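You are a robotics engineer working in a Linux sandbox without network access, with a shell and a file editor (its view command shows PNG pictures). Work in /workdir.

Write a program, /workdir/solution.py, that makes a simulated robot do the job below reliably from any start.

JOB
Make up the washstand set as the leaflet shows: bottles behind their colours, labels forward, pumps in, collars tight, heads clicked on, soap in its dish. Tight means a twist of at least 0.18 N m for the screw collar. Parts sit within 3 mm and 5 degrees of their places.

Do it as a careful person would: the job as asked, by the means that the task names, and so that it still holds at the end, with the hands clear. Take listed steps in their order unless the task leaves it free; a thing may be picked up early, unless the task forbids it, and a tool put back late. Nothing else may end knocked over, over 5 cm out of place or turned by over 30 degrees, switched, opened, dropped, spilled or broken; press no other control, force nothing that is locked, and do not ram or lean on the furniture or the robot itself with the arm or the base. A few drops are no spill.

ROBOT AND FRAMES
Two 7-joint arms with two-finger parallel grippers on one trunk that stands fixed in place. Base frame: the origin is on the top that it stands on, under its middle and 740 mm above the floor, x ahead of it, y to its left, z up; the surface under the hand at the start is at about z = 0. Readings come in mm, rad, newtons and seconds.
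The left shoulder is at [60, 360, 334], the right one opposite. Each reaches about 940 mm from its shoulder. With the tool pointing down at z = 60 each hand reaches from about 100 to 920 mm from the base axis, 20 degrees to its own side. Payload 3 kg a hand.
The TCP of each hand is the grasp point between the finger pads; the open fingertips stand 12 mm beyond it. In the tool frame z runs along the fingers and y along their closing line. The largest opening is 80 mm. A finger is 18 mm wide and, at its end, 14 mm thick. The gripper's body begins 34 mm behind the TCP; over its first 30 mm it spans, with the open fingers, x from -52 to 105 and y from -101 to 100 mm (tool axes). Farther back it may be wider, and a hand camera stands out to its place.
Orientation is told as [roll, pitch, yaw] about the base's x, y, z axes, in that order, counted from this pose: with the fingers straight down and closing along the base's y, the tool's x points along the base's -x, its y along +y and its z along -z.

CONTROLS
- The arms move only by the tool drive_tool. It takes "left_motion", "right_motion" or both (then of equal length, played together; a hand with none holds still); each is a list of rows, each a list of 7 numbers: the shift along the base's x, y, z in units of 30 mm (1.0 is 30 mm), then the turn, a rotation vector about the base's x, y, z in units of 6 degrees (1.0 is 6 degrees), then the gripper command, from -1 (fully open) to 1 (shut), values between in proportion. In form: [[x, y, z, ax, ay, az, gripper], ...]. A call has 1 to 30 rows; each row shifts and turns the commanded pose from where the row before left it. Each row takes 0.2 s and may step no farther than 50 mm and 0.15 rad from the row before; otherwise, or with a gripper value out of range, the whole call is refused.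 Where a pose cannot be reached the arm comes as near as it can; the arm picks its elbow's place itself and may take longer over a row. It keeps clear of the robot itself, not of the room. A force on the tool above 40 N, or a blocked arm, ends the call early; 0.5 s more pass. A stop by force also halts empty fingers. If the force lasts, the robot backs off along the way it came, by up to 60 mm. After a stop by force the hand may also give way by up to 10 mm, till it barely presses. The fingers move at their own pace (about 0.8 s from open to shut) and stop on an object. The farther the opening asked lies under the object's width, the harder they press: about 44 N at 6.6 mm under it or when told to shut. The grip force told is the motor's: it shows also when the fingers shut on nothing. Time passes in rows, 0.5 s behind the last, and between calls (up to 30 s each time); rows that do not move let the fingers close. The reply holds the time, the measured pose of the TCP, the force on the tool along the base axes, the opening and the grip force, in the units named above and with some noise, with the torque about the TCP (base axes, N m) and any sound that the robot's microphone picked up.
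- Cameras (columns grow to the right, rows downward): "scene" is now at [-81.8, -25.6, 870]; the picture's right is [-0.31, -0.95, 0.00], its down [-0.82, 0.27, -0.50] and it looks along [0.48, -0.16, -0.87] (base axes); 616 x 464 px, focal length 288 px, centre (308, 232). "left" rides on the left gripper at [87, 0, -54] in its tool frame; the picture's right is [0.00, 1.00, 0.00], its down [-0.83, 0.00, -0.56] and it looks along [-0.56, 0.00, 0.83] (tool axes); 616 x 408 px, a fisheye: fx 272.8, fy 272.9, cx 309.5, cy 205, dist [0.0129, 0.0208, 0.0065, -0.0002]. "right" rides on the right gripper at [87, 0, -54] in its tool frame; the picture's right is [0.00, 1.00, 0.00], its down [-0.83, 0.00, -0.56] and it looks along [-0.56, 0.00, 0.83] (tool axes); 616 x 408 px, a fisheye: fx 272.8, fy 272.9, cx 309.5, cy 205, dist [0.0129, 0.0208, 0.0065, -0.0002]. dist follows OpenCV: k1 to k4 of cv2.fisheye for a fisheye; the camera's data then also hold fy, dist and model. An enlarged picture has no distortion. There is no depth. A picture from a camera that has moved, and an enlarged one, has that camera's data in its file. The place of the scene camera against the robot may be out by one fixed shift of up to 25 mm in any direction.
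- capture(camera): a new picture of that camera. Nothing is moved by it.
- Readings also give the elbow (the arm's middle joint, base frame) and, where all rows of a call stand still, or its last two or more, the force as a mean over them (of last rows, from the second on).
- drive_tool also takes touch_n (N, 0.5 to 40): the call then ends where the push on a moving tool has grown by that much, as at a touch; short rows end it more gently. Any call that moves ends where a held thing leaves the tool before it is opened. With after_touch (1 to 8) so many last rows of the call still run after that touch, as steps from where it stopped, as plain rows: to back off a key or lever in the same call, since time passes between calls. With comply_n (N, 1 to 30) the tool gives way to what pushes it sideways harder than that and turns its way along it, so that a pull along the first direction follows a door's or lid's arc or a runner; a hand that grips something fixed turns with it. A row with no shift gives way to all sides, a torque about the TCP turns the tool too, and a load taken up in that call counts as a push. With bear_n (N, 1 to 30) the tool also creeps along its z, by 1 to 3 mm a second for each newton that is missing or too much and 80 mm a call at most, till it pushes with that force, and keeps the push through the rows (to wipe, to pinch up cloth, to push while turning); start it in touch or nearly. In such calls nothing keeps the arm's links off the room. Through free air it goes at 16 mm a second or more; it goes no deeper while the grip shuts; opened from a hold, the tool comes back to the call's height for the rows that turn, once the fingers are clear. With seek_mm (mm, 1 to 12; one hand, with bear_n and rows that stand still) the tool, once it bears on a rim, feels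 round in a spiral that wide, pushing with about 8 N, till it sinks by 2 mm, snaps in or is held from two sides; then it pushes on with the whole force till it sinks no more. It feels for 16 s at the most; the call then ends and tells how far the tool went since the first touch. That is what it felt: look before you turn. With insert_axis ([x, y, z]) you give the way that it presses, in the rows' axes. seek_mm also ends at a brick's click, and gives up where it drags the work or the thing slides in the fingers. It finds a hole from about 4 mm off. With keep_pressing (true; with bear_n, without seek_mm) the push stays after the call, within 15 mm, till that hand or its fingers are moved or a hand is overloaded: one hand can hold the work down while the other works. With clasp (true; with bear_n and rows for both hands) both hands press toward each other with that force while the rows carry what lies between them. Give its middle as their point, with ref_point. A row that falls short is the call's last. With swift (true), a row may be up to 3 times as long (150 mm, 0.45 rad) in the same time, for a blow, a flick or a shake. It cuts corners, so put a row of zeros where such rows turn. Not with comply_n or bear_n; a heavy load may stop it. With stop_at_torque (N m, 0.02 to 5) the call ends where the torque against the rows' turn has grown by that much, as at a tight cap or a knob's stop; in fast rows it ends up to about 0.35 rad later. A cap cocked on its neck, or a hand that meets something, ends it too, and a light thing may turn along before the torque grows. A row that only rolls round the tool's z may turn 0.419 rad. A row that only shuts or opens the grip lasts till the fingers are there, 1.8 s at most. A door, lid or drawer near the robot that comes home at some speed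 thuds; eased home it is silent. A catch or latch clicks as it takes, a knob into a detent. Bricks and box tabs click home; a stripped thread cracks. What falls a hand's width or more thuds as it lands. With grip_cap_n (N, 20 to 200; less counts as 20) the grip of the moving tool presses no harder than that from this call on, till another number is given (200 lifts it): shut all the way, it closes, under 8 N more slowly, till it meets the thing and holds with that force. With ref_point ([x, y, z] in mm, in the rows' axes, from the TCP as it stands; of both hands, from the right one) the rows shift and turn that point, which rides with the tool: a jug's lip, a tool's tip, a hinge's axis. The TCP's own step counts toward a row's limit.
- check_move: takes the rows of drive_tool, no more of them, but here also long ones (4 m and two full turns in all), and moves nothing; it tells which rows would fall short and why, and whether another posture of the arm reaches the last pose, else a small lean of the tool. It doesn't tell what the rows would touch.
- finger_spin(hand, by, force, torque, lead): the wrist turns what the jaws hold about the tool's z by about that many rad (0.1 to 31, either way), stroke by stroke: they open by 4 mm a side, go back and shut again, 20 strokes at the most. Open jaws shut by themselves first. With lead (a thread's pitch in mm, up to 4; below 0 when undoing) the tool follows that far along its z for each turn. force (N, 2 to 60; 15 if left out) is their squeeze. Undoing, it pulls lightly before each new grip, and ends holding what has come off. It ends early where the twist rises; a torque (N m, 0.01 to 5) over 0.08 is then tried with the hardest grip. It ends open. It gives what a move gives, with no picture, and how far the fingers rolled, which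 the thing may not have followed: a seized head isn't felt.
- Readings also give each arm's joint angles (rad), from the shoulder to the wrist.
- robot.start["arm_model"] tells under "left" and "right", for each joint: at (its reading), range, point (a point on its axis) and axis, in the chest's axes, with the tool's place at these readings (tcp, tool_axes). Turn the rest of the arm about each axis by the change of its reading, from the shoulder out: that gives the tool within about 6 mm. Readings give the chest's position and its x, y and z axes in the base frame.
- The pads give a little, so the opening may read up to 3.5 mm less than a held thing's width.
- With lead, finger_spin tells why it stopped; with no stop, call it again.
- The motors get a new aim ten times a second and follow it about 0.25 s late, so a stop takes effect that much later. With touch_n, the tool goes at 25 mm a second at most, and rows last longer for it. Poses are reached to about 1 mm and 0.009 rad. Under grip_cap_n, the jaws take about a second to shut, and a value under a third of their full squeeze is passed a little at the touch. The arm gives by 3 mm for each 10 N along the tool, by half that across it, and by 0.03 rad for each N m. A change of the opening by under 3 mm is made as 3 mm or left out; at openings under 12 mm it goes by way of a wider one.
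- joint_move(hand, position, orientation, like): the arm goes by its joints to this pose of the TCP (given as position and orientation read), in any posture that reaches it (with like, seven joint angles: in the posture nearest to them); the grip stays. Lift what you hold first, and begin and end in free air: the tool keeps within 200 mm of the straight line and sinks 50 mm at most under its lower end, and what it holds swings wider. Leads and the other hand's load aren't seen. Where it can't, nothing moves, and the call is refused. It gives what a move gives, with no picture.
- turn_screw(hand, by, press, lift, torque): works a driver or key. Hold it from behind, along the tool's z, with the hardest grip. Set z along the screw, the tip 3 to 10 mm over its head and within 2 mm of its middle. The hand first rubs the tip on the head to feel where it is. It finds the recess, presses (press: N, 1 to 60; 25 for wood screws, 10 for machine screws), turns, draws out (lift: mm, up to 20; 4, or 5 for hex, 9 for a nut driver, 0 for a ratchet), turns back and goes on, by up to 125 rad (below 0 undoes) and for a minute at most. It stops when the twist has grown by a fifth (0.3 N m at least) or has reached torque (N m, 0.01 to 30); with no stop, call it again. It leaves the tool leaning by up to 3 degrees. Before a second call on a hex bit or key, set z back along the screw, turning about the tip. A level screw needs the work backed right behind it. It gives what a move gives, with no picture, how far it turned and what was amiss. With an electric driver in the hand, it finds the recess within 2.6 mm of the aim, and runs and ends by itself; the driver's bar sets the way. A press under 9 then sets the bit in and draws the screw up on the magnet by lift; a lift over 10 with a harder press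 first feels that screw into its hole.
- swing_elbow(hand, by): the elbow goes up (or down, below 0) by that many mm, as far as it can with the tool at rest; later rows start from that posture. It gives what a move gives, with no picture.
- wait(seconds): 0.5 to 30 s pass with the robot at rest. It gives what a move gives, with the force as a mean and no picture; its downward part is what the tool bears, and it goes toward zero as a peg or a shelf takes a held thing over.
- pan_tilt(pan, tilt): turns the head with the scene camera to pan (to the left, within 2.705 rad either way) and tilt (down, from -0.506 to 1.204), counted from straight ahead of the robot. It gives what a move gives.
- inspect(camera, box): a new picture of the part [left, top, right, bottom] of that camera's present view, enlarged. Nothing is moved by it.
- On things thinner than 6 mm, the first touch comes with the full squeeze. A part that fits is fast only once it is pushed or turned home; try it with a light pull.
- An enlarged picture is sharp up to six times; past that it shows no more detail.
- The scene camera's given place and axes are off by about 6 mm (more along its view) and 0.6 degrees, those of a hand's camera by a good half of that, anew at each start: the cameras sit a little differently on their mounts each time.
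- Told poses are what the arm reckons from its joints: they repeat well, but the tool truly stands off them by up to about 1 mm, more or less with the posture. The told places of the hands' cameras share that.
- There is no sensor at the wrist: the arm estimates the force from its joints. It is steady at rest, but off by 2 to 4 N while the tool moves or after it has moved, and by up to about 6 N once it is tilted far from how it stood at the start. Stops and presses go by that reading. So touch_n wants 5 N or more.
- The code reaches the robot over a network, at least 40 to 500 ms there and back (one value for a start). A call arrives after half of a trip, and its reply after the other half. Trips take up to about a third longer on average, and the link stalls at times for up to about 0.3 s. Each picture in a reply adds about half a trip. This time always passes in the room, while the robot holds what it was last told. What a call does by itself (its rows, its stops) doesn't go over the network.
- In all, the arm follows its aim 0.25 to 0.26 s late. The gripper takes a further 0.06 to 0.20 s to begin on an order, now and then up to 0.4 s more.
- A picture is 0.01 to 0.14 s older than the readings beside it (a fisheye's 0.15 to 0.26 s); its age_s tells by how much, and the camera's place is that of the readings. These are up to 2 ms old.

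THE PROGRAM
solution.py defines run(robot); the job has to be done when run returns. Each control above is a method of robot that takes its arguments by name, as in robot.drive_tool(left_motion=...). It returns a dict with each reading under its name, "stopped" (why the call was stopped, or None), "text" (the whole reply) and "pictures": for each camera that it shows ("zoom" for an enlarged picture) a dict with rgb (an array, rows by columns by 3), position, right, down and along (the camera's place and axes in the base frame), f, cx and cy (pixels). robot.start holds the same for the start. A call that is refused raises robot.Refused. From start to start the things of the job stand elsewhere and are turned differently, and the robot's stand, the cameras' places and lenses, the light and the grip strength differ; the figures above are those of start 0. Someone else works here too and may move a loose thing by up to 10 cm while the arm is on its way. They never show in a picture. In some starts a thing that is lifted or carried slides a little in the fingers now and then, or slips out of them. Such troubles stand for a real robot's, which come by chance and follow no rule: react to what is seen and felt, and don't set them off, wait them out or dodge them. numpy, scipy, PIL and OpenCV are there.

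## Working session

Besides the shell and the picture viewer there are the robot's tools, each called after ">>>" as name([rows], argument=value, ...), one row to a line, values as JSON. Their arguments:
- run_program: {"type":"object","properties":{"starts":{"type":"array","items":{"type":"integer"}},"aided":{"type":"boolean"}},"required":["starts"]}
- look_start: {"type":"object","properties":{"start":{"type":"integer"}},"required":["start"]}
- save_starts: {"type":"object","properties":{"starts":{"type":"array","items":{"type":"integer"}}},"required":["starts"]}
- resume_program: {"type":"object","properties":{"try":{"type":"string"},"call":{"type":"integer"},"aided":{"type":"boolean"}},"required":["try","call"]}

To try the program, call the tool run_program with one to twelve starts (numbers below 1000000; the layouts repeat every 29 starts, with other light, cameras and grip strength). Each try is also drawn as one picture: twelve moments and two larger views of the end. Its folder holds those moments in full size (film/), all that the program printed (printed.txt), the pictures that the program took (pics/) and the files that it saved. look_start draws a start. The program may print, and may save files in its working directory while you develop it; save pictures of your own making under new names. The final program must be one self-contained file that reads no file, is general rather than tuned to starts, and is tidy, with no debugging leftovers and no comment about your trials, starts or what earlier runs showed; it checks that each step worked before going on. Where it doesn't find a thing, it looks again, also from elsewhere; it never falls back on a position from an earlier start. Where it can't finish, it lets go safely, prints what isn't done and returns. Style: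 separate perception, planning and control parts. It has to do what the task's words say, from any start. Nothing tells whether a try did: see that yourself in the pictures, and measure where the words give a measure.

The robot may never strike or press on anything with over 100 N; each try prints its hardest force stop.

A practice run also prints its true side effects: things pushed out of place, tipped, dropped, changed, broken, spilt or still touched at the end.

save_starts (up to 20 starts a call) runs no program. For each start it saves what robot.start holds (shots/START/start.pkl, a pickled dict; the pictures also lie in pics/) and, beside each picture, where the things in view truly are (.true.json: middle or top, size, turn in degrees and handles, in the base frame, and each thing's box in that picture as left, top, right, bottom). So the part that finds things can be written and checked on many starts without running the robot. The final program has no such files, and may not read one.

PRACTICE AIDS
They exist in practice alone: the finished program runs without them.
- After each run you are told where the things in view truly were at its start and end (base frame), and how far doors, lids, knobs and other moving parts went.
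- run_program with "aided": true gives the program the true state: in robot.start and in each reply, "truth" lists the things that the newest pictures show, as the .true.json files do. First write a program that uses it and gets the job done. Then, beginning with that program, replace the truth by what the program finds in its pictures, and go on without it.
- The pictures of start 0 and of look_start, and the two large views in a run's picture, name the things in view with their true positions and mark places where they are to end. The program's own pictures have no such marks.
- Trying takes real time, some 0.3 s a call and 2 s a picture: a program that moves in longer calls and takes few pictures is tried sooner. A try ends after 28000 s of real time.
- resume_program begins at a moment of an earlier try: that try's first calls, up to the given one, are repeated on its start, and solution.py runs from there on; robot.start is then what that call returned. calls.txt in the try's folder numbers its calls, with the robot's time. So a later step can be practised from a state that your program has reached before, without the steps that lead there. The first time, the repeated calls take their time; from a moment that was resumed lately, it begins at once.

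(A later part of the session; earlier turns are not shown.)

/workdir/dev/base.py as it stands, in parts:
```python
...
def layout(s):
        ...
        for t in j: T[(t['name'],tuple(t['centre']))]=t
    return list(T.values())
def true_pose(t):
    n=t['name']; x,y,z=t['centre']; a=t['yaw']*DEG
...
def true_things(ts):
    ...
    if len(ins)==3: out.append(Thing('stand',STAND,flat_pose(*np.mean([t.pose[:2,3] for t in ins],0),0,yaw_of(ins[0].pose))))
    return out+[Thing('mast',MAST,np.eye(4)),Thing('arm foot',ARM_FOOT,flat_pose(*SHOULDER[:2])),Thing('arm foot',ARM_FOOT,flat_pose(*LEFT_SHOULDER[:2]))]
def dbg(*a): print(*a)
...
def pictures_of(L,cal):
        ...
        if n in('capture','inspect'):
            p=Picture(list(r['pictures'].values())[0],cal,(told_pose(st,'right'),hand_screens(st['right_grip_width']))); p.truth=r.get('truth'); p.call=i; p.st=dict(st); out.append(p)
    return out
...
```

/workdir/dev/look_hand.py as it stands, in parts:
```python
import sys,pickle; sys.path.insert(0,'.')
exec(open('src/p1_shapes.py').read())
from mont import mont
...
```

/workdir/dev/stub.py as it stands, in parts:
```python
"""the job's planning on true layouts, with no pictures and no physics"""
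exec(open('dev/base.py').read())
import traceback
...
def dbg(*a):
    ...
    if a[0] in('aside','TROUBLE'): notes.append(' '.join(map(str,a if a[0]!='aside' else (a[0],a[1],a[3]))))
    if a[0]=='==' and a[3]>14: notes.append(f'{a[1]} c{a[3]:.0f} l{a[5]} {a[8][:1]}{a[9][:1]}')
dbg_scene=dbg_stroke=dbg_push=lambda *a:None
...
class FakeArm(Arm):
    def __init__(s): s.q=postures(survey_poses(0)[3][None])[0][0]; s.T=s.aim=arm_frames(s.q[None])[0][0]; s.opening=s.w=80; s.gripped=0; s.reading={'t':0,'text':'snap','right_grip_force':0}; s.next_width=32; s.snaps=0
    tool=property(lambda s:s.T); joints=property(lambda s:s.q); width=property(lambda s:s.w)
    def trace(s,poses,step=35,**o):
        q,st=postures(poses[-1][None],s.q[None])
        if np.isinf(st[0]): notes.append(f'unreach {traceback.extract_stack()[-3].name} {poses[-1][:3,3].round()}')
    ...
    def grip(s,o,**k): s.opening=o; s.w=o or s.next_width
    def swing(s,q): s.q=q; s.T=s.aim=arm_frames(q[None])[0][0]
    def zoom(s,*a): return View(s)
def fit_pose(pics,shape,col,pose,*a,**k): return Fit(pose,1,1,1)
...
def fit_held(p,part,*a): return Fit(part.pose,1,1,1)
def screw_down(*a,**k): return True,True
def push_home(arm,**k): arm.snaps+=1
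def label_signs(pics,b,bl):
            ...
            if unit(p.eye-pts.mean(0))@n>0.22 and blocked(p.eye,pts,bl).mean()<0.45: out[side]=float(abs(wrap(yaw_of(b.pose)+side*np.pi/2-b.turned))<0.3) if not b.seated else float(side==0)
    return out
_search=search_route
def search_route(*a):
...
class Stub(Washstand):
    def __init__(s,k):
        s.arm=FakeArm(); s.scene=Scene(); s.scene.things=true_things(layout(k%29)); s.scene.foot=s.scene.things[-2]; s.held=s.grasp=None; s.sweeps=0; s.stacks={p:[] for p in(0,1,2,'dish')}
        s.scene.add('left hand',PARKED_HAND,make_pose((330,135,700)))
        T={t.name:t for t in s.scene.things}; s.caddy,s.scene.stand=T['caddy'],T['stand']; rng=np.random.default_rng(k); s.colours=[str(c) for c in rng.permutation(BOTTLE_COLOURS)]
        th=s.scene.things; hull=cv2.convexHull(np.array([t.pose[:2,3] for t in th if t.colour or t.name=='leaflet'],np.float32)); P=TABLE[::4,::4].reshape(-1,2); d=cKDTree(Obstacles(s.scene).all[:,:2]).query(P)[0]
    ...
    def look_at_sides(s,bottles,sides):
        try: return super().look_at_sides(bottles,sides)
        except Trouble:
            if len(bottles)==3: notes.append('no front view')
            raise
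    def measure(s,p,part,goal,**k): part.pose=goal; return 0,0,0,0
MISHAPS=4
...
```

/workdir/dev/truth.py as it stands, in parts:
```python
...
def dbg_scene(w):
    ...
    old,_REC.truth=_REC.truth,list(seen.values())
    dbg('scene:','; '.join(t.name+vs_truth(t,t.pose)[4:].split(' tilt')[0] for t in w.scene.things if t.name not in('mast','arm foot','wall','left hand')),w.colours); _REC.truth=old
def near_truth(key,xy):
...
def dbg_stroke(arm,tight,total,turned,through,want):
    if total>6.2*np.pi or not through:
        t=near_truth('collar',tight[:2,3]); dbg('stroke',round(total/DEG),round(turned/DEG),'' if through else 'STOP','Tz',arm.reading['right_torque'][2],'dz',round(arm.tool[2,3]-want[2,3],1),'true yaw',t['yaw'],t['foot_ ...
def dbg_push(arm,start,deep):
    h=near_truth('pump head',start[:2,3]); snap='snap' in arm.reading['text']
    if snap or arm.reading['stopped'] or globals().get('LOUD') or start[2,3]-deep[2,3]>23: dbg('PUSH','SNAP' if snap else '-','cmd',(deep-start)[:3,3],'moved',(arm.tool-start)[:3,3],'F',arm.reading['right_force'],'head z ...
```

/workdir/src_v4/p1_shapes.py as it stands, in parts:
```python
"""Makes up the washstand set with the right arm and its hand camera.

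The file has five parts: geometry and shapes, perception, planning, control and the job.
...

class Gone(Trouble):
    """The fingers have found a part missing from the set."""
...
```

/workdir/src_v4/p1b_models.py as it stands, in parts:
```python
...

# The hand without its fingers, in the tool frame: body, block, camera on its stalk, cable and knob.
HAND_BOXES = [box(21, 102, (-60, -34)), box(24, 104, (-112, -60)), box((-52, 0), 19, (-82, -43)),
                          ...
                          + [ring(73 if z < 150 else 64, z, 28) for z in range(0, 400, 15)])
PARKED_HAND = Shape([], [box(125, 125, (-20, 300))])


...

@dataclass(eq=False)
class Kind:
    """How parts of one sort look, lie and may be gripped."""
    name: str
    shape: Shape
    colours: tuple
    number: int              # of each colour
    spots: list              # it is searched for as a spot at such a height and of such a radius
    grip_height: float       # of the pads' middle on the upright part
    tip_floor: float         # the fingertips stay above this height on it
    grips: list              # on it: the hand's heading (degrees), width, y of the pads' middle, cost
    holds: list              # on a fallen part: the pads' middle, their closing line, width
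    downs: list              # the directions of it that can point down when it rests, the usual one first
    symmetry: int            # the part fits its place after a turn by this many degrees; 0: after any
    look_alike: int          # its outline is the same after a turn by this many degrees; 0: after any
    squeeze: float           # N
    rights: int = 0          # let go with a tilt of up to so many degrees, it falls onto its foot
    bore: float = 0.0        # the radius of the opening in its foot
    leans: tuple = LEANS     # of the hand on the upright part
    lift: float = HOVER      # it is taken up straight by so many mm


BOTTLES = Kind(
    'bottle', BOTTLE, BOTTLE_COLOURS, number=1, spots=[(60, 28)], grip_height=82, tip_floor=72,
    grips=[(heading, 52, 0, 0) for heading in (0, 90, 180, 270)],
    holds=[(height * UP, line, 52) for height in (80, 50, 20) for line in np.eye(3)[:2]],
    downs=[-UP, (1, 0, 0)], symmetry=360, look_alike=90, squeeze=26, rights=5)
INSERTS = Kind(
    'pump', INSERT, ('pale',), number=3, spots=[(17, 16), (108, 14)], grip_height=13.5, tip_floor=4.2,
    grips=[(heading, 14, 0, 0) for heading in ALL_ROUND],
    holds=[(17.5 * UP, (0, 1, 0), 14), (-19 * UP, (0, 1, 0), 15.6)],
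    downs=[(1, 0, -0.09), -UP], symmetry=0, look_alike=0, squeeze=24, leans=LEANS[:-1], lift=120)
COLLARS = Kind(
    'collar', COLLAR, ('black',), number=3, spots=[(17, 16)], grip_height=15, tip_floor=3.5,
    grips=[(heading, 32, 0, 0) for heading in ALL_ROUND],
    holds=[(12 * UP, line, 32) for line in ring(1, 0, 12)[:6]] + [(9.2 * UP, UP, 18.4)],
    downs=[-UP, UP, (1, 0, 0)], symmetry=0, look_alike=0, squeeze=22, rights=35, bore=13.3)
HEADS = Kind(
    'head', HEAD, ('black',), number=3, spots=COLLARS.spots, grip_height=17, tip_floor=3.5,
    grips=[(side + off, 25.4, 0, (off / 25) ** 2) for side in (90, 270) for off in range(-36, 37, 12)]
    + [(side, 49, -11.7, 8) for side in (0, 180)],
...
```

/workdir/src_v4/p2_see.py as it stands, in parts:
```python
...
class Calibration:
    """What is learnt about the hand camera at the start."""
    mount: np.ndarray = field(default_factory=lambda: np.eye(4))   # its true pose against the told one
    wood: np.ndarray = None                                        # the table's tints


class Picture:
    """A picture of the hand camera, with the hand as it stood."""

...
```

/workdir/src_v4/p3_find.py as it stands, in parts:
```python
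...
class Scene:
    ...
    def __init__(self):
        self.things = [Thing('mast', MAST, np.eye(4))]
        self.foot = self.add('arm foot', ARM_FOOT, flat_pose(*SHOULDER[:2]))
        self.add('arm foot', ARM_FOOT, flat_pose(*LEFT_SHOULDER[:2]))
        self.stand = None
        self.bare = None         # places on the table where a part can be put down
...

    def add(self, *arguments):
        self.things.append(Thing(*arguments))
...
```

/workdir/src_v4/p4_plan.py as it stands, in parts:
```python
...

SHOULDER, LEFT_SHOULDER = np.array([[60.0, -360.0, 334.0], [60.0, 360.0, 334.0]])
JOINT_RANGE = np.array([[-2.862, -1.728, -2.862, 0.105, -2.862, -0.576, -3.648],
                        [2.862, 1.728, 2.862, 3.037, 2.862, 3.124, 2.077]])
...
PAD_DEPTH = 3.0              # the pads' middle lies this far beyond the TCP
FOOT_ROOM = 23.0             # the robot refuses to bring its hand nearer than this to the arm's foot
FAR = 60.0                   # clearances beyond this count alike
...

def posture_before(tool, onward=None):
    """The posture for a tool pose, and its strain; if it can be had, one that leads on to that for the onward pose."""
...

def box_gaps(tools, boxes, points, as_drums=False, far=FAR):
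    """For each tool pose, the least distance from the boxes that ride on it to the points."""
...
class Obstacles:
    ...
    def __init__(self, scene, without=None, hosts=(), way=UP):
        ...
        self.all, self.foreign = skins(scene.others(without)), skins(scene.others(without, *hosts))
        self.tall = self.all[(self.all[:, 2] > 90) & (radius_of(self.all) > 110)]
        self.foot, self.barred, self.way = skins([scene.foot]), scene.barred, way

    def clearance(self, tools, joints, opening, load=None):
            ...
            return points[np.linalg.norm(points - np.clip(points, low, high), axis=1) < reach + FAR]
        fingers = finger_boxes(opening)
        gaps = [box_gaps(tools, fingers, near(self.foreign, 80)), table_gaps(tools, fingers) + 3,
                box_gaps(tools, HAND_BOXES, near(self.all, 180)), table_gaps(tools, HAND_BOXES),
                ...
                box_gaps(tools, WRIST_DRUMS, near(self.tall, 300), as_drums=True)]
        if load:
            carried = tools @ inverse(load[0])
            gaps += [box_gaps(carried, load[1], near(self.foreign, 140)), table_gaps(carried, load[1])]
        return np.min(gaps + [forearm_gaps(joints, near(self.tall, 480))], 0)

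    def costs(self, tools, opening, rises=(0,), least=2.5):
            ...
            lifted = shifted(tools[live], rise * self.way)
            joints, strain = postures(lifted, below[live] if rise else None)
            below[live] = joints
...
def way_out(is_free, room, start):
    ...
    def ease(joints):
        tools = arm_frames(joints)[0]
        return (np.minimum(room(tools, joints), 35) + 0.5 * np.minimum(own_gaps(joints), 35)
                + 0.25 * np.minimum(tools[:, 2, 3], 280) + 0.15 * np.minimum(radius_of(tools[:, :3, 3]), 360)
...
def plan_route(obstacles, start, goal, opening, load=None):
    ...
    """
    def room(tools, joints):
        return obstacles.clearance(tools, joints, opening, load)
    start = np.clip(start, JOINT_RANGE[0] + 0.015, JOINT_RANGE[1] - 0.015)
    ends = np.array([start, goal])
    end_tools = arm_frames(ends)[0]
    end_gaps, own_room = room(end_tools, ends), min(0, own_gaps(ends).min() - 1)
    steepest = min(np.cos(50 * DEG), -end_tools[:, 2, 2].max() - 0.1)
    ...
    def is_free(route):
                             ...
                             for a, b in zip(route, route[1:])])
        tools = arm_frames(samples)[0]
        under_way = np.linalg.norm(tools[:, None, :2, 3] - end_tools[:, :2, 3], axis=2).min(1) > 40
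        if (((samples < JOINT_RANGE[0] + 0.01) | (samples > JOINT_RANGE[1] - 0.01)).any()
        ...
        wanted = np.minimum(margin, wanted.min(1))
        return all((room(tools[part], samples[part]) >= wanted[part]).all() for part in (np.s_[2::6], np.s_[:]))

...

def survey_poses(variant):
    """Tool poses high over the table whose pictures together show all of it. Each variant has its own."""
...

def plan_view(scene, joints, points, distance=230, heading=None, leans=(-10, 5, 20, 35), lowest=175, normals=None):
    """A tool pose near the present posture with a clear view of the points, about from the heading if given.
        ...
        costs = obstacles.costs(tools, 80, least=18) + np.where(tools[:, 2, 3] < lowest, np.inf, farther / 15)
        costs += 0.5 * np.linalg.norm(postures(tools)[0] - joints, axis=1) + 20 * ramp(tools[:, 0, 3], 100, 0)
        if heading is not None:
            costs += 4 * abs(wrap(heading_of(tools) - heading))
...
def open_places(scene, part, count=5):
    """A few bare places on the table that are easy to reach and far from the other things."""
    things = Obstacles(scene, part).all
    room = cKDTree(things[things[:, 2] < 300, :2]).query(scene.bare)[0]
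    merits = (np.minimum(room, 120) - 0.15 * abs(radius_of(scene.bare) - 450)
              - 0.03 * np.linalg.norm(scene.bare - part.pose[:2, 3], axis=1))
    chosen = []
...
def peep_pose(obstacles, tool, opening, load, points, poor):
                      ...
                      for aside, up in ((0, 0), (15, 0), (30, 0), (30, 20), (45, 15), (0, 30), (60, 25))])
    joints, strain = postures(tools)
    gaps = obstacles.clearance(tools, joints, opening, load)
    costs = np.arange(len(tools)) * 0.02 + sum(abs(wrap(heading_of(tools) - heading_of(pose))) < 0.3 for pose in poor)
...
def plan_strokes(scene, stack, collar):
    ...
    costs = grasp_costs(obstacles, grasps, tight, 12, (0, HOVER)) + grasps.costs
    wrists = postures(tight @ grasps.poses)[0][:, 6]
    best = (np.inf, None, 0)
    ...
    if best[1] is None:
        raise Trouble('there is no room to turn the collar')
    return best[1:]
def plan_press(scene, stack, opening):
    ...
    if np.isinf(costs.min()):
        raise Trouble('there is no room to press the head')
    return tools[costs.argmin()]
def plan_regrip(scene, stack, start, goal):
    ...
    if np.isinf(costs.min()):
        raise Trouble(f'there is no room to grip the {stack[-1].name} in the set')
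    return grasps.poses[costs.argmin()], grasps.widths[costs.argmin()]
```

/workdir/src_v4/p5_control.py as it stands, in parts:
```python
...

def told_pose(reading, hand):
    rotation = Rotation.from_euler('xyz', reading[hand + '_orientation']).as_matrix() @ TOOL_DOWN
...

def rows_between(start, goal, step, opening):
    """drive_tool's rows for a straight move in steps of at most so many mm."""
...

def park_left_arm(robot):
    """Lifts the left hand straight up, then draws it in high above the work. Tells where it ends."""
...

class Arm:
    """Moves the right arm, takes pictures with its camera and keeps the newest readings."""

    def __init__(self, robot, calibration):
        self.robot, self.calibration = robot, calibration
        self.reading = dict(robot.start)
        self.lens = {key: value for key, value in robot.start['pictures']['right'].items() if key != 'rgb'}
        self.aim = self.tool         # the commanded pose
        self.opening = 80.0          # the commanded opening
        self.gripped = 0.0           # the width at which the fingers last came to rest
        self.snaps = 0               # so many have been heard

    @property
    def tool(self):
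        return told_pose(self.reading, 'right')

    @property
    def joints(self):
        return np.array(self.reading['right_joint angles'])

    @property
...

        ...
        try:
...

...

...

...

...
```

View /workdir/runs/040_start26/both.png

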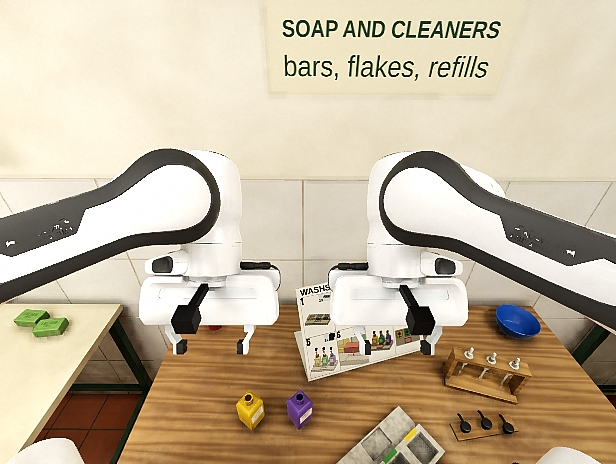

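```bash
cd /workdir && cat > tmp/e40.py <<'E'
exec(open('dev/ed.py').read())
edit('src/p1_shapes.py',
('''"""Makes up the washstand set with the right arm and its hand camera.
''','''"""Makes up the washstand set with the right arm and its hand camera; the left arm helps where that has no room.
'''),
('''class Gone(Trouble):''','''class NoRoom(Trouble):
    """The arm has no room for a step, and its hand is empty."""


class Gone(Trouble):'''))
edit('src/p1b_models.py',
('''# The hand without its fingers, in the tool frame:''','''# The right hand without its fingers, in the tool frame:'''),
('''PARKED_HAND = Shape([], [box(125, 125, (-20, 300))])
''','''IDLE_ARM = Shape([], [box(72, 72, (400, 750))],
                 skin=np.vstack([ring(135 if z < 420 else 100, z, 40) for z in range(260, 750, 20)]))
IDLE_HAND = Shape([], [box(125, 125, (-20, 300))])
'''))
edit('src/p2_see.py',
('''    """What is learnt about the hand camera at the start."""''','''    """What is learnt about a hand camera before it is relied on."""'''),
('''    wood: np.ndarray = None                                        # the table's tints
''','''    wood: np.ndarray = None                                        # the table's tints
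    done: bool = False
'''),
('''A picture of the hand camera,''','''A picture of a hand camera,'''))
edit('src/p3_find.py',
(('''        self.foot = self.add('arm foot', ARM_FOOT, flat_pose(*SHOULDER[:2]))''','''        self.stand = None'''),
'''        self.feet = {side: self.add('arm foot', ARM_FOOT, flat_pose(*side.shoulder[:2])) for side in (RIGHT, LEFT)}
        self.idle = [self.add('idle arm', shape, np.eye(4)) for shape in (IDLE_ARM, IDLE_HAND)]
        self.side = None         # the arm that works
        self.use(RIGHT, LEFT)
'''),
('''    def add(self, *arguments):''','''    def use(self, working, idle):
        """Notes which arm works, and which is at rest and to be avoided."""
        self.side = working
        self.idle[0].pose, self.idle[1].pose = flat_pose(*idle.shoulder[:2]), make_pose(idle.rest[:3, 3])

    def add(self, *arguments):'''))
edit('src/p4_plan.py',
('''SHOULDER, LEFT_SHOULDER = np.array([[60.0, -360.0, 334.0], [60.0, 360.0, 334.0]])
''','''SHOULDER = np.array([60.0, -360.0, 334.0])       # the kinematics are those of the right arm; see Side for the left
'''),
(('''def posture_before(''','''def box_gaps('''),
'''@dataclass(eq=False)
class Side:
    """One of the two arms. At the same joint angles, each is the other's mirror image."""
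    name: str
    flip: np.ndarray         # the factors that take a point to where it would be for the right arm
    rest: np.ndarray         # the tool's pose while the other arm works
    stations: list           # of the survey, as for the right arm: the azimuth and the hand's lean in degrees
    reach: float             # of the survey

    @property
    def shoulder(self):
        return self.flip * SHOULDER

    def mirrored(self, tools):
        signs = np.r_[self.flip, 1]
        return tools * signs * signs[:, None]

    def radius_of(self, points):
        return radius_of(points[..., :2] * self.flip[:2])

    def heading_to(self, point, inward):
        """The heading from the shoulder to a point, turned by an angle toward the other arm."""
        return self.flip[1] * (azimuth_of(self.flip * point) + inward)

    def tools(self, joints):
        return self.mirrored(arm_frames(joints)[0])

    def postures(self, tools, near=None):
        return postures(self.mirrored(tools), near)

    def posture_before(self, tool, onward=None):
        """The posture for a tool pose, and its strain; if it can be had, one that leads on to the onward pose."""
        joints, strain = self.postures(tool[None])
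        if onward is not None:
            later, later_strain = self.postures(onward[None])
            leading, leading_strain = self.postures(tool[None], later)
            if np.isfinite(later_strain + leading_strain):
                joints, strain = leading, leading_strain
        return joints[0], strain[0]


RIGHT = Side('right', np.array([1, 1, 1]), make_pose((250, -715, 420), tool_rotation(-62 * DEG, 0)),
             [(-62, 21), (-40, -6), (-18, 21), (4, -6), (26, 21), (44, -6), (70, -2), (70, 21)], 330)
LEFT = Side('left', np.array([1, -1, 1]), make_pose((330, 135, 700), TOOL_DOWN),
            [(45, 21), (55, -6), (62, 21), (70, -6), (70, 21)], 420)


'''),
('''        self.tall = self.all[(self.all[:, 2] > 90) & (radius_of(self.all) > 110)]
        self.foot, self.barred, self.way = skins([scene.foot]), scene.barred, way
''','''        self.tall = self.all[(self.all[:, 2] > 90) & (scene.side.radius_of(self.all) > 110)]
        self.side, self.foot, self.barred, self.way = scene.side, skins([scene.feet[scene.side]]), scene.barred, way
'''),
(('''        fingers = finger_boxes(opening)
        gaps = [box_gaps(tools, fingers''','''        if load:'''),
'''        fingers, hand = finger_boxes(opening), np.sort(np.array(HAND_BOXES) * self.side.flip, 1)
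        gaps = [box_gaps(tools, fingers, near(self.foreign, 80)), table_gaps(tools, fingers) + 3,
                box_gaps(tools, hand, near(self.all, 180)), table_gaps(tools, hand),
                box_gaps(tools, hand, near(self.foot, 180), far=FAR + FOOT_ROOM) - FOOT_ROOM,
                box_gaps(tools, WRIST_DRUMS, near(self.tall, 300), as_drums=True)]
'''),
('''forearm_gaps(joints, near(self.tall, 480))]''','''forearm_gaps(joints, self.side.flip * near(self.tall, 480))]'''),
('''            joints, strain = postures(lifted, below[live] if rise else None)''','''            joints, strain = self.side.postures(lifted, below[live] if rise else None)'''),
('''        tools = arm_frames(joints)[0]
        return (np.minimum(room(tools, joints), 35)''','''        tools = arm_frames(joints)[0]
        return (np.minimum(room(joints), 35)'''),
('''    def room(tools, joints):
        return obstacles.clearance(tools, joints, opening, load)
''','''    def room(joints):
        return obstacles.clearance(obstacles.side.tools(joints), joints, opening, load)
'''),
('''    end_tools = arm_frames(ends)[0]
    end_gaps, own_room = room(end_tools, ends),''','''    end_tools = obstacles.side.tools(ends)
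    end_gaps, own_room = room(ends),'''),
('''        tools = arm_frames(samples)[0]
''','''        tools = obstacles.side.tools(samples)
'''),
('''all((room(tools[part], samples[part]) >= wanted''','''all((room(samples[part]) >= wanted'''),
(('''def survey_poses(variant):''','''def plan_view('''),
'''def survey_poses(side, variant):
    """Tool poses high over the table whose pictures together show what an arm can see. Each variant has its own."""
    aside, farther, height = [(0, 0, 380), (-10, 60, 370), (8, 30, 340)][variant % 3]
    return side.mirrored(np.array([
        make_pose(place(flat_pose(*SHOULDER[:2], 0, (azimuth + aside) * DEG), (side.reach + farther, 0, height)),
                  tool_rotation((azimuth + aside) * DEG, lean * DEG)) for azimuth, lean in side.stations]))


'''),
('''np.linalg.norm(postures(tools)[0] - joints, axis=1) + 20 * ramp(tools[:, 0, 3], 100, 0)
''','''np.linalg.norm(scene.side.postures(tools)[0] - joints, axis=1)
        costs += 20 * ramp(tools[:, 0, 3], 100, 0)
'''),
('''    """A few bare places on the table that are easy to reach and far from the other things."""''','''    """A few bare places on the table, far from the other things, easy to reach and within the left arm's reach."""'''),
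('''    merits = (np.minimum(room, 120) - 0.15 * abs(radius_of(scene.bare) - 450)
''','''    merits = (np.minimum(room, 120) - 0.15 * abs(scene.side.radius_of(scene.bare) - 450)
              - 0.3 * np.maximum(LEFT.radius_of(scene.bare) - 750, 0)
'''),
('''    joints, strain = postures(tools)
    gaps = obstacles.clearance(tools, joints, opening, load)''','''    joints, strain = obstacles.side.postures(tools)
    gaps = obstacles.clearance(tools, joints, opening, load)'''),
('''    wrists = postures(tight''','''    wrists = scene.side.postures(tight'''),
('''raise Trouble('there is no room to turn''','''raise NoRoom('there is no room to turn'''),
('''raise Trouble('there is no room to press''','''raise NoRoom('there is no room to press'''),
('''raise Trouble(f'there is no room to grip''','''raise NoRoom(f'there is no room to grip'''))
edit('src/p5_control.py',
(('''def told_pose(reading, hand):''','''def rows_between('''),''),
(('''def park_left_arm(robot):''','''    def call(self, control'''),
'''class Arm:
    """Moves one arm, takes pictures with its camera and keeps the newest readings."""

    def __init__(self, robot, side):
        self.robot, self.side, self.calibration = robot, side, Calibration()
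        self.reading = dict(robot.start)
        self.lens = {key: value for key, value in robot.start['pictures'][side.name].items() if key != 'rgb'}
        self.aim = self.tool         # the commanded pose
        self.opening = 80.0          # the commanded opening
        self.gripped = 0.0           # the width at which the fingers last came to rest
        self.snaps = 0               # so many have been heard

    def told(self, name):
        return self.reading[f'{self.side.name}_{name}']

    @property
    def tool(self):
        rotation = Rotation.from_euler('xyz', self.told('orientation')).as_matrix() @ TOOL_DOWN
        return make_pose(self.told('position'), rotation)

    @property
    def joints(self):
        return np.array(self.told('joint angles'))

    @property
    def width(self):
        return self.told('grip_width')

'''),
('''    def trace(self, poses''','''    def drive(self, rows, **options):
        return self.call('drive_tool', **{f'{self.side.name}_motion': rows}, **options)

    def trace(self, poses'''),
('''self.call('drive_tool', right_motion=rows[first:first + 30], **options)''','''self.drive(rows[first:first + 30], **options)'''),
('''self.call('drive_tool', right_motion=rows_between(self.aim, self.aim, 1, opening), **options)''','''self.drive(rows_between(self.aim, self.aim, 1, opening), **options)'''),
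('''    def feel(self, goal''','''    def rise_to(self, height):
        self.glide(raised(self.aim, max(0, height - self.aim[2, 3])))

    def feel(self, goal'''),
(('''    def swing(self, joints):''','''        self.aim = goal
        if stopped'''),
'''    def swing(self, joints, whole=True):
        """Goes by the joints to a posture.

        If the robot finds no way for the whole move, it is made in short pieces, at need with the tool led straight.
        """
        goal = self.side.tools(joints[None])[0]
        orientation = Rotation.from_matrix(goal[:3, :3] @ TOOL_DOWN).as_euler('xyz')
        try:
            stopped = self.call('joint_move', hand=self.side.name, position=goal[:3, 3].tolist(),
                                orientation=orientation.tolist(), like=joints.tolist())['stopped']
        except Trouble:
            if whole:
                for piece in np.linspace(self.joints, joints, 2 + int(abs(joints - self.joints).max() / 0.12))[1:]:
                    self.swing(piece, whole=False)
                return
            stopped = not self.trace([goal], step=20)
'''),
('''self.call('capture', camera='right')['pictures']['right'])''','''self.call('capture', camera=self.side.name)['pictures'][self.side.name])'''),
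('''self.call('inspect', camera='right', box''','''self.call('inspect', camera=self.side.name, box'''))
edit('src/p6_job.py',
('''    """Moves the camera about and finds the things."""''','''    """Moves the working arm's camera about and finds the things."""'''),
(('''        self.calibration = Calibration()''','''        self.caddy = self.colours = None'''),
'''        self.arm, self.idle = Arm(robot, RIGHT), Arm(robot, LEFT)
        self.scene = Scene()
'''),
('''joints, strain = posture_before(tool, onward)''','''joints, strain = arm.side.posture_before(tool, onward)'''),
('''    def look_at(self, points''','''    def change_hands(self):
        """Takes the working arm to its rest and goes on with the other one, whose camera is calibrated if need be."""
        self.travel(self.arm.side.rest, 80)
        self.arm, self.idle, self.trail = self.idle, self.arm, []
        self.scene.use(self.arm.side, self.idle.side)
        if not self.arm.calibration.done:
            self.measure_caddy(self.sweep())

    def look_at(self, points'''),
('''        """Wide pictures of the whole table, each time from other places."""
        pictures, tools = [], survey_poses(self.sweeps)''','''        """Wide pictures of the table, each time from other places. A camera's first ones tell the table's tints."""
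        pictures, tools = [], survey_poses(self.arm.side, self.sweeps)'''),
('''np.array(tools)[np.isfinite(Obstacles(self.scene).costs(np.array(tools), 80, least=15))]''','''tools[np.isfinite(Obstacles(self.scene).costs(tools, 80, least=15))]'''),
('''            raise Trouble('the table cannot be looked over')
''','''            raise Trouble('the table cannot be looked over')
        if not self.arm.calibration.done:
            self.arm.calibration.wood = wood_tints(pictures)
'''),
('''        self.calibration.wood = wood_tints(wide)
''',''),
('''self.measure_caddy(wide, mount_slack=(4, 4, 4, 0.008, 0.008, 0.008))''','''self.measure_caddy(wide)'''),
(('''    def measure_caddy(self''','''        fit = fit_pose(close + wide'''),
'''    def measure_caddy(self, wide):
        """Looks at the caddy from all sides and fits its pose, and with it the mount of a camera that is new to use."""
        caddy, calibration, close = self.caddy, self.arm.calibration, []
        mount_slack = None if calibration.done else (4, 4, 4, 0.008, 0.008, 0.008)
        for angle in (170, 80, -10, -100):
            with suppress(Trouble):
                close.append(self.look_at(caddy.corners, 0, distance=250, leans=(0, 12),
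                                          heading=self.arm.side.heading_to(caddy.middle, angle * DEG)))
'''),
('''self.calibration.mount[:3, 3], rotation_vector(self.calibration.mount[:3, :3]) / DEG)''','''calibration.mount[:3, 3], rotation_vector(calibration.mount[:3, :3]) / DEG, len(close), vs_truth(caddy, fit.pose))'''),
('''        self.shift_caddy(flat_pose(*fit.pose[:2, 3], 0, yaw_of(fit.pose)))
''','''        self.shift_caddy(flat_pose(*fit.pose[:2, 3], 0, yaw_of(fit.pose)))
        calibration.done = True
'''),
('''raise Trouble('a part cannot be gripped where it is')''','''raise NoRoom('a part cannot be gripped where it is')'''),
('''arm.reading['right_grip_force'])''','''arm.told('grip_force'))'''),
('''        """Takes up the part that goes most easily to the seat. One that can't go there well is first put aside."""
''','''        """Takes up the part that goes most easily to the seat. One that can't go there well is first put aside.

        If the arm has no room at the seat, the part is left in the open for the other one.
        """
'''),
('''            except Trouble:
                self.forget(*parts)
                raise
''','''            except NoRoom:
                if scene.side is LEFT:
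                    self.forget(*parts)
                raise
'''),
('''            detoured.append(plan.part)
''','''            detoured.append(plan.part)
            if np.isinf(put_costs(scene, plan.part, grasps_of(kind), seat).min()):
                raise NoRoom(f'there is no room to set the {kind.name} in its place')
'''),
('''    def work(self):''','''    def do(self, step, *arguments):
        """Does a step with the right arm or, if that has no room for it, with the left one."""
        try:
            step(*arguments)
        except NoRoom:
            dbg('== LEFT', step.__name__)
            self.change_hands()
            step(*arguments)
            self.change_hands()

    def work(self):'''),
('''                self.straighten(stack)''','''                self.do(self.straighten, stack)'''),
('''                    self.install(kind, pocket)''','''                    self.do(self.install, kind, pocket)'''),
('''                        fasten(pocket)''','''                        self.do(fasten, pocket)'''),
('''            self.install(SOAPS, 'dish')''','''            self.do(self.install, SOAPS, 'dish')'''),
('''        with suppress(Trouble):
            self.arm.glide(raised(self.arm.tool, max(0, 380 - self.arm.tool[2, 3])))
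        for _ in range(MISHAPS):
            try:
''','''        with suppress(Trouble):
            self.idle.rise_to(420)
            self.idle.glide(LEFT.rest)
        with suppress(Trouble):
            self.arm.rise_to(380)
        for _ in range(MISHAPS):
            try:
                if self.arm.side is LEFT:
                    self.change_hands()
'''))
edit('dev/truth.py',("arm.reading['right_torque'][2]","arm.told('torque')[2]"),("arm.reading['right_force']","arm.told('force')"),("'left hand')","'idle arm')"))
edit('dev/base.py',
("""    return out+[Thing('mast',MAST,np.eye(4)),Thing('arm foot',ARM_FOOT,flat_pose(*SHOULDER[:2])),Thing('arm foot',ARM_FOOT,flat_pose(*LEFT_SHOULDER[:2]))]""",
"""    return out
def told_pose(r,h): return make_pose(r[h+'_position'],Rotation.from_euler('xyz',r[h+'_orientation']).as_matrix()@TOOL_DOWN)"""),
("""(told_pose(st,'right'),hand_screens(st['right_grip_width']))""","""(told_pose(st,k['camera']),hand_screens(st[k['camera']+'_grip_width']))"""))
edit('tmp/g1.py',("sc.things=[t for t in true_things(layout(k)) if not t.kind]; sc.foot=sc.things[-2];","sc.things+=[t for t in true_things(layout(k)) if not t.kind];"))
edit('dev/stub.py',
("def __init__(s): s.q=postures(survey_poses(0)[3][None])[0][0]; s.T=s.aim=arm_frames(s.q[None])[0][0];","def __init__(s,side): s.side=side; s.calibration=Calibration(done=side is RIGHT); s.q=side.postures((survey_poses(RIGHT,0)[3] if side is RIGHT else LEFT.rest)[None])[0][0]; s.T=s.aim=side.tools(s.q[None])[0];"),
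("'right_grip_force':0}","side.name+'_grip_force':0}"),
("q,st=postures(poses","q,st=s.side.postures(poses"),
("s.T=s.aim=arm_frames(q[None])[0][0]\n","s.T=s.aim=s.side.tools(q[None])[0]\n    def capture(s): return View(s)\n"),
("s.arm=FakeArm(); s.scene=Scene(); s.scene.things=true_things(layout(k%29)); s.scene.foot=s.scene.things[-2];","s.arm,s.idle=FakeArm(RIGHT),FakeArm(LEFT); s.trail=[]; s.scene=Scene(); s.scene.things+=true_things(layout(k%29));"),
("        s.scene.add('left hand',PARKED_HAND,make_pose((330,135,700)))\n",""),
("def screw_down","wood_tints=lambda p:notes.append(f'sweep {len(p)}')\ndef screw_down"),
("    if a[0]=='==' and","    if a[0]=='== LEFT' or a[0]=='strokes of' and (a[1]<60 or abs(a[3])>35): notes.append(' '.join(map(str,a)))\n    if a[0]=='calibrated': notes.append(f'cal {a[4]}')\n    if a[0]=='==' and"))
E
python3 tmp/e40.py && python3 dev/build.py dev/truth.py && (timeout 560 python3 dev/stub.py 21 > tmp/s21.txt 2>&1 & timeout 560 python3 dev/stub.py 26 23 > tmp/s26.txt 2>&1; wait); tail -5 tmp/s21.txt tmp/s26.txt | cut -c1-900; python3 - <<'E'
import pickle,glob
print([tuple(round(x) for x in pickle.load(open(f'/workdir/shots/{k}/start.pkl','rb'))['left_position']) for k in range(29)])
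E
```

```text
2734 lines
[(528, -30, 321), (554, -57, 335), (548, -88, 320), (526, -12, 273), (589, -10, 347), (553, -85, 298), (642, 20, 363), (521, -27, 319), (477, -90, 379), (551, -16, 290), (554, -51, 378), (552, -91, 279), (558, -40, 356), (485, -5, 273), (558, -46, 322), (476, -94, 374), (550, -105, 291), (555, -75, 269), (476, -96, 343), (486, -10, 320), (484, -32, 361), (485, -21, 313), (484, -31, 335), (562, -76, 350), (653, -32, 271), (581, -28, 362), (484, -26, 376), (583, -96, 344), (583, -30, 368)]tail: option used in invalid context -- 5
```

```bash
cd /workdir && for f in tmp/s21.txt tmp/s26.txt; do tail -n 5 $f | cut -c1-900; done
```

```text
    w=Stub(k); w.make_up(); print=_print; print(k,f'{time.time()-t0:.0f}s',len(w.scene.bare),'; '.join(n for n in notes if not (os.environ.get('FALL') and n[:3] in('out','rrt') and 'FAIL' not in n)),flush=True)
  File "/workdir/dev/stub.py", line 49, in __init__
    T={t.name:t for t in s.scene.things}; s.caddy,s.scene.stand=T['caddy'],T['stand']; rng=np.random.default_rng(k); s.colours=[str(c) for c in rng.permutation(BOTTLE_COLOURS)]
                                                                           ~^^^^^^^^^
KeyError: 'stand'
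26 15s 116 green bottle c19 l0 D; aside green bottle 0; == LEFT tighten; sweep 5; out14/0s; out6/1s; cal 4; TROUBLE there is no room to turn the collar; == LEFT tighten; TROUBLE there is no room to turn the collar; == LEFT tighten; TROUBLE there is no room to turn the collar; == LEFT tighten; TROUBLE there is no room to turn the collar; UNDONE
23 46s 156 out11/0s; out14/0s; out14/0s; out3/1s; out5/1s; out15/1s; out15/1s; out9/1s; rrt 0s; soap c22 l34 D; aside soap 0; soap c15 l0 ; out8/1s; out21/2s; out7/3s; out6/1s; rrt FAIL 5s; out13/1s; out6/1s
```

```bash
cd /workdir && python3 - <<'E'
exec(open('dev/ed.py').read())
edit('dev/base.py',("    return list(T.values())\n","""    ts=list(T.values())
    if s==21: ts.append({**next(t for t in ts if 'insert' in t['name']),'centre':[400,-570,89]})
    if s==26: ts.append({'name':'washstand set leaflet','centre':[609,-186,133],'yaw':-74,'foot_top_z':[0,265]})
    return ts
"""))
E
cat > tmp/h2.py <<'E'
exec(open('tmp/g1.py').read().split("if __name__")[0])
k=26; sc,cad,st=built(k,3); sc.use(LEFT,RIGHT)
for s in st[1:2]:
    ob=Obstacles(sc,hosts=s); tight=s[2].pose; print('collar',s[2].middle, LEFT.radius_of(s[2].middle).round())
    for lean in (-30,-20,-10,0,10,20,34,48):
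        T=[]
        for h in range(0,360,5):
            R=tool_rotation(h*DEG,lean*DEG); T.append(tight@make_pose(np.array((0,0,1.5+max(15,3.5+tip_drop(lean))))-3*R[:,2],R))
        c=ob.costs(np.array(T),44,(0,HOVER)); print(f'{lean:4d}',''.join('.' if np.isinf(x) else str(min(9,int(x/3))) for x in c))
    print(plan_strokes(sc,s,s[2])[1]/DEG)
E
python3 tmp/h2.py; V=1 python3 dev/stub.py 26 | grep -n "==\|strokes\|TROUBLE" | head -20 | cut -c1-100
```

```text
collar [ 221.36 -236.81  121.2 ] 618.0
 -30 .......2112......111......21111.........................................
 -20 ..........11.....212.....11113..........................................
 -10 .............3.3221223.31111............................................
   0 ........................................................................
  10 ...............................................................1........
  20 ..............................................1..............22113......
  34 ..........................................3112.......111.......21112....
  48 ....................................................21012...............
7:== green bottle cost 19.0 lean 0 t 0 DETOUR 
13:== green bottle cost 8.6 lean 34 t 0  
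19:== purple bottle cost 11.2 lean 41 t 0  
25:== yellow bottle cost 11.2 lean 34 t 0  
34:== pump cost 5.6 lean 30 t 0  
40:== pump cost 5.1 lean 30 t 0  
46:== pump cost 4.6 lean 27 t 0  
52:== collar cost 10.0 lean 30 t 0  
58:== LEFT tighten
61:TROUBLE there is no room to turn the collar
65:== LEFT tighten
67:TROUBLE there is no room to turn the collar
71:== LEFT tighten
73:TROUBLE there is no room to turn the collar
77:== LEFT tighten
79:TROUBLE there is no room to turn the collar
81:26 21s 192 green bottle c19 l0 D; aside green bottle 0; == LEFT tighten; sweep 5; out15/1s; out6/Traceback (most recent call last):
  File "/workdir/tmp/h2.py", line 10, in <module>
    print(plan_strokes(sc,s,s[2])[1]/DEG)
          ~~~~~~~~~~~~^^^^^^^^^^^
  File "src/p4_plan.py", line 638, in plan_strokes
    raise NoRoom('there is no room to turn the collar')
NoRoom: there is no room to turn the collar
```

```bash
cd /workdir && cat > tmp/e41.py <<'E'
exec(open('dev/ed.py').read())
edit('src/p1b_models.py',
(('''IDLE_ARM = Shape(''','''IDLE_HAND ='''),'''IDLE_ARM = Shape([], [box(60, 130, (274, 394)), box(80, 80, (394, 750))])      # turned with its first joint
'''))
edit('src/p3_find.py',
(('''        self.feet = {''','''        self.stand = None'''),
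'''        self.body = [self.add('robot', shape, np.eye(4)) for shape in (ARM_FOOT, ARM_FOOT, IDLE_ARM, IDLE_HAND)]
        self.side = None         # the arm that works
        self.use(RIGHT, LEFT)
'''),
('''        self.idle[0].pose, self.idle[1].pose = flat_pose(*idle.shoulder[:2]), make_pose(idle.rest[:3, 3])
''','''        poses = [flat_pose(*side.shoulder[:2]) for side in (working, idle)]
        poses += [flat_pose(*idle.shoulder[:2], 0, idle.flip[1] * idle.rest[0]), make_pose(idle.rest_pose[:3, 3])]
        for thing, pose in zip(self.body, poses):
            thing.pose = pose
'''))
edit('src/p4_plan.py',
('''FOOT_ROOM = 23.0             # the robot refuses to bring its hand nearer than this to the arm's foot''','''BODY_ROOM = 23.0             # the robot refuses to bring a hand nearer than this to its arms and their feet'''),
('''    rest: np.ndarray         # the tool's pose while the other arm works''','''    rest: np.ndarray         # the posture while the other arm works'''),
('''    def mirrored(self, tools):''','''    @property
    def rest_pose(self):
        return self.tools(self.rest[None])[0]

    def mirrored(self, tools):'''),
('''make_pose((250, -715, 420), tool_rotation(-62 * DEG, 0))''','''np.array([0.7, 0, -1.8, 2.0, 0, 1.14, -0.4])'''),
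('''make_pose((330, 135, 700), TOOL_DOWN)''','''np.array([0.7, -0.3, 0, 1.3, 0, 2.14, 0.7])'''),
('''self.side, self.foot, self.barred, self.way = scene.side, skins([scene.feet[scene.side]]), scene.barred, way''','''self.side, self.body, self.barred, self.way = scene.side, skins(scene.body), scene.barred, way'''),
('''near(self.foot, 180), far=FAR + FOOT_ROOM) - FOOT_ROOM''','''near(self.body, 180), far=FAR + BODY_ROOM) - BODY_ROOM'''))
edit('src/p6_job.py',
('''        self.travel(self.arm.side.rest, 80)
''','''        self.arm.follow(self.route_to(self.arm.side.rest))
'''),
('''self.idle.glide(LEFT.rest)''','''self.idle.glide(LEFT.rest_pose)'''))
edit('dev/stub.py',("LEFT.rest)","LEFT.rest_pose)"))
edit('dev/truth.py',("'idle arm')","'robot')"))
E
python3 tmp/e41.py && python3 - <<'E'
exec(open('dev/base.py').read())
print(LEFT.postures(make_pose((330,135,700),TOOL_DOWN)[None])); print(LEFT.rest_pose); print(RIGHT.rest_pose, arm_frames(RIGHT.rest[None])[1:3])
E
python3 tmp/h2.py
```

```text
(array([[ 0.69, -0.38,  0.  ,  1.48,  0.  ,  2.05,  0.69]]), array([0.]))
[[ -1.     0.     0.   329.46]
 [ -0.     1.    -0.   133.04]
 [ -0.    -0.    -1.   730.3 ]
 [  0.    -0.     0.     1.  ]]
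[[  -0.76    0.64    0.    311.44]
 [   0.64    0.76   -0.   -854.02]
 [  -0.     -0.     -1.    358.36]
 [   0.      0.      0.      1.  ]] (array([[  97.42, -433.52,  650.  ]]), array([[ 271.38, -775.3 ,  565.22]]))
collar [ 221.36 -236.81  121.2 ] 618.0
 -30 ....2111112......111......2111112.......................................
 -20 222111111111.....212.....111111111222221......1.......................22
 -10 22211111111113.3221223.311111111112222212211111113.........4211111222122
   0 11111111111111111111111111111111111111111111111111111113...2111111111111
  10 11112211111113.3221.....22...222211111111111111113.3221224.4211111111111
  20 1111..............................11111111111111.....212.....11111111111
  34 .........................................21112.......111.......21111....
  48 ....................................................21012...............
119.99999999999999
```

```bash
cd /workdir && sed -i 's/np.array(\[0.7, 0, -1.8, 2.0, 0, 1.14, -0.4\])/np.array([0.7, 0, -2.1, 1.3, 0, 1.84, -0.4])/; s/np.array(\[0.7, -0.3, 0, 1.3, 0, 2.14, 0.7\])/np.array([0.7, -0.38, 0, 1.48, 0, 2.04, 0.7])/' src/p4_plan.py && python3 dev/build.py dev/truth.py && (timeout 560 python3 dev/stub.py 21 > tmp/s21.txt 2>&1 & timeout 560 python3 dev/stub.py 26 > tmp/s26.txt 2>&1; wait); for f in tmp/s21.txt tmp/s26.txt; do tail -n 5 $f | cut -c1-900; done
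```

```text
2739 lines
21 92s 153 soap c40 l23 DC; out3/2s; out17/2s; out16/3s; out6/3s; aside soap 0; out6/3s; out13/3s; out12/3s; out4/3s; rrt 4s; strokes of 45 lean 27; collar c18 l20 ; collar c37 l23 DC; out7/1s; out18/1s; out19/1s; out11/1s; aside collar 0; out11/1s; out10/1s; out8/1s; out9/1s; rrt 0s; out11/1s; out10/1s; out10/1s; out10/1s; soap c16 l3 D; aside soap 0; == LEFT install; sweep 5; cal 4; out11/1s; out12/2s
26 42s 192 green bottle c19 l0 D; aside green bottle 0; == LEFT tighten; sweep 5; out11/3s; out6/4s; cal 4; collar c14 l48 ; collar c15 l48 
```

>>> run_program(starts=[21,26], aided=true)

```text
start 21: the program ran to its end; ended at 1469 s after 854 calls; force stops 3, the hardest at 42 N; side effects: none; picture: runs/041_start21/film.png
truly, at the start (base frame, mm): cement caddy middle [215.0, -171.0, 18.0], turned -3.0 degrees; yellow pump bottle middle [350.0, 126.0, 57.0], turned -76.0 degrees; pump insert middle [400.0, -450.0, 89.0], turned -90.0 degrees; green pump bottle middle [144.0, -30.0, 57.0], turned -108.0 degrees; pump insert middle [400.0, -510.0, 89.0], turned -90.0 degrees; purple pump bottle middle [247.0, -25.0, 57.0], turned 44.0 degrees; pink soap cake middle [172.0, -310.0, 12.0], turned 88.0 degrees; screw collar middle [177.0, -420.0, 9.0], turned -93.0 degrees; pump head middle [303.0, -389.0, 20.0], turned 85.0 degrees; screw collar middle [119.0, -483.0, 9.0], turned -78.0 degrees; pump head middle [298.0, -451.0, 20.0], turned 85.0 degrees; screw collar middle [228.0, -583.0, 9.0], turned 17.0 degrees; pump head middle [292.0, -513.0, 20.0], turned 85.0 degrees; washstand set leaflet middle [582.0, -216.0, 133.0], turned -83.0 degrees
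truly, at the end (base frame, mm): cement caddy middle [215.0, -171.0, 18.0], turned -3.0 degrees; yellow pump bottle middle [138.0, -132.0, 69.0], turned -4.0 degrees; pump insert middle [217.0, -136.0, 89.0], turned -132.0 degrees; green pump bottle middle [217.0, -136.0, 69.0], turned -4.0 degrees; pump insert middle [297.0, -140.0, 89.0], turned 96.0 degrees; purple pump bottle middle [297.0, -140.0, 69.0], turned -3.0 degrees; pump insert middle [138.0, -131.0, 89.0], turned 18.0 degrees; pink soap cake middle [213.0, -216.0, 24.0], turned -3.0 degrees; screw collar middle [297.0, -140.0, 121.0], turned 127.0 degrees; pump head middle [297.0, -152.0, 159.0], turned -3.0 degrees; screw collar middle [217.0, -136.0, 121.0], turned 123.0 degrees; pump head middle [217.0, -148.0, 160.0], turned -2.0 degrees; screw collar middle [138.0, -132.0, 121.0], turned -82.0 degrees; pump head middle [137.0, -143.0, 159.0], turned -5.0 degrees; washstand set leaflet middle [582.0, -216.0, 133.0], turned -83.0 degrees; peg board middle [286.0, -450.0, 8.0], turned -95.0 degrees
The washstand set is made up.
calls 854 pictures 120 cpu 81

start 26: the program ran to its end; ended at 1754 s after 1041 calls; force stops 0; side effects: none; picture: runs/041_start26/film.png
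truly, at the start (base frame, mm): cement caddy middle [250.0, -216.0, 18.0], turned 126.0 degrees; yellow pump bottle middle [355.0, 150.0, 57.0], turned -36.0 degrees; pump insert middle [473.0, -485.0, 89.0], turned -106.0 degrees; green pump bottle middle [177.0, 111.0, 57.0], turned -130.0 degrees; pump insert middle [456.0, -543.0, 89.0], turned -106.0 degrees; purple pump bottle middle [357.0, 14.0, 57.0], turned -49.0 degrees; pump insert middle [440.0, -601.0, 89.0], turned -106.0 degrees; pink soap cake middle [161.0, 18.0, 12.0], turned -113.0 degrees; screw collar middle [196.0, -427.0, 9.0], turned -85.0 degrees; pump head middle [333.0, -438.0, 20.0], turned 98.0 degrees; screw collar middle [125.0, -494.0, 9.0], turned -45.0 degrees; pump head middle [342.0, -499.0, 20.0], turned 98.0 degrees; screw collar middle [229.0, -532.0, 9.0], turned -93.0 degrees; pump head middle [331.0, -553.0, 20.0], turned 96.0 degrees; pump stand middle [456.0, -543.0, 62.0], turned -106.0 degrees; peg board middle [330.0, -501.0, 8.0], turned -82.0 degrees
truly, at the end (base frame, mm): cement caddy middle [313.0, -208.0, 18.0], turned 125.0 degrees; yellow pump bottle middle [355.0, 150.0, 57.0], turned -36.0 degrees; pump insert middle [473.0, -485.0, 89.0], turned -106.0 degrees; green pump bottle middle [392.0, -123.0, 57.0], turned 30.0 degrees; pump insert middle [456.0, -543.0, 89.0], turned -106.0 degrees; purple pump bottle middle [357.0, 14.0, 57.0], turned -49.0 degrees; pump insert middle [440.0, -601.0, 89.0], turned -106.0 degrees; pink soap cake middle [161.0, 18.0, 12.0], turned -113.0 degrees; screw collar middle [196.0, -427.0, 9.0], turned -85.0 degrees; pump head middle [333.0, -438.0, 20.0], turned 98.0 degrees; pump head middle [342.0, -499.0, 20.0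], turned 98.0 degrees; screw collar middle [229.0, -532.0, 9.0], turned -93.0 degrees; pump head middle [331.0, -553.0, 20.0], turned 96.0 degrees; washstand set leaflet middle [609.0, -186.0, 133.0], turned -74.0 degrees; peg board middle [330.0, -501.0, 8.0], turned -82.0 degrees
Mishap: the caddy is not where it was.
Mishap: the caddy is not where it was.
Mishap: the caddy is not where it was.
Mishap: the caddy is not where it was.
Mishap: the caddy is not where it was.
Mishap: the caddy is not where it was.
Mishap: the caddy is not where it was.
Mishap: the caddy is not where it was.
Mishap: the caddy is not where it was.
Mishap: the caddy is not where it was.
Mishap: the caddy is not where it was.
Mishap: the caddy is not where it was.
Mishap: the caddy is not where it was.
Mishap: the caddy is not where it was.
Mishap: the caddy is not where it was.
Mishap: the caddy is not where it was.
Not done: bottle (yellow), pump (yellow), collar (yellow), head (yellow), bottle (green), pump (green), collar (green), head (green), bottle (purple), pump (purple), collar (purple), head (purple), soap
calls 1041 pictures 225 cpu 108
```

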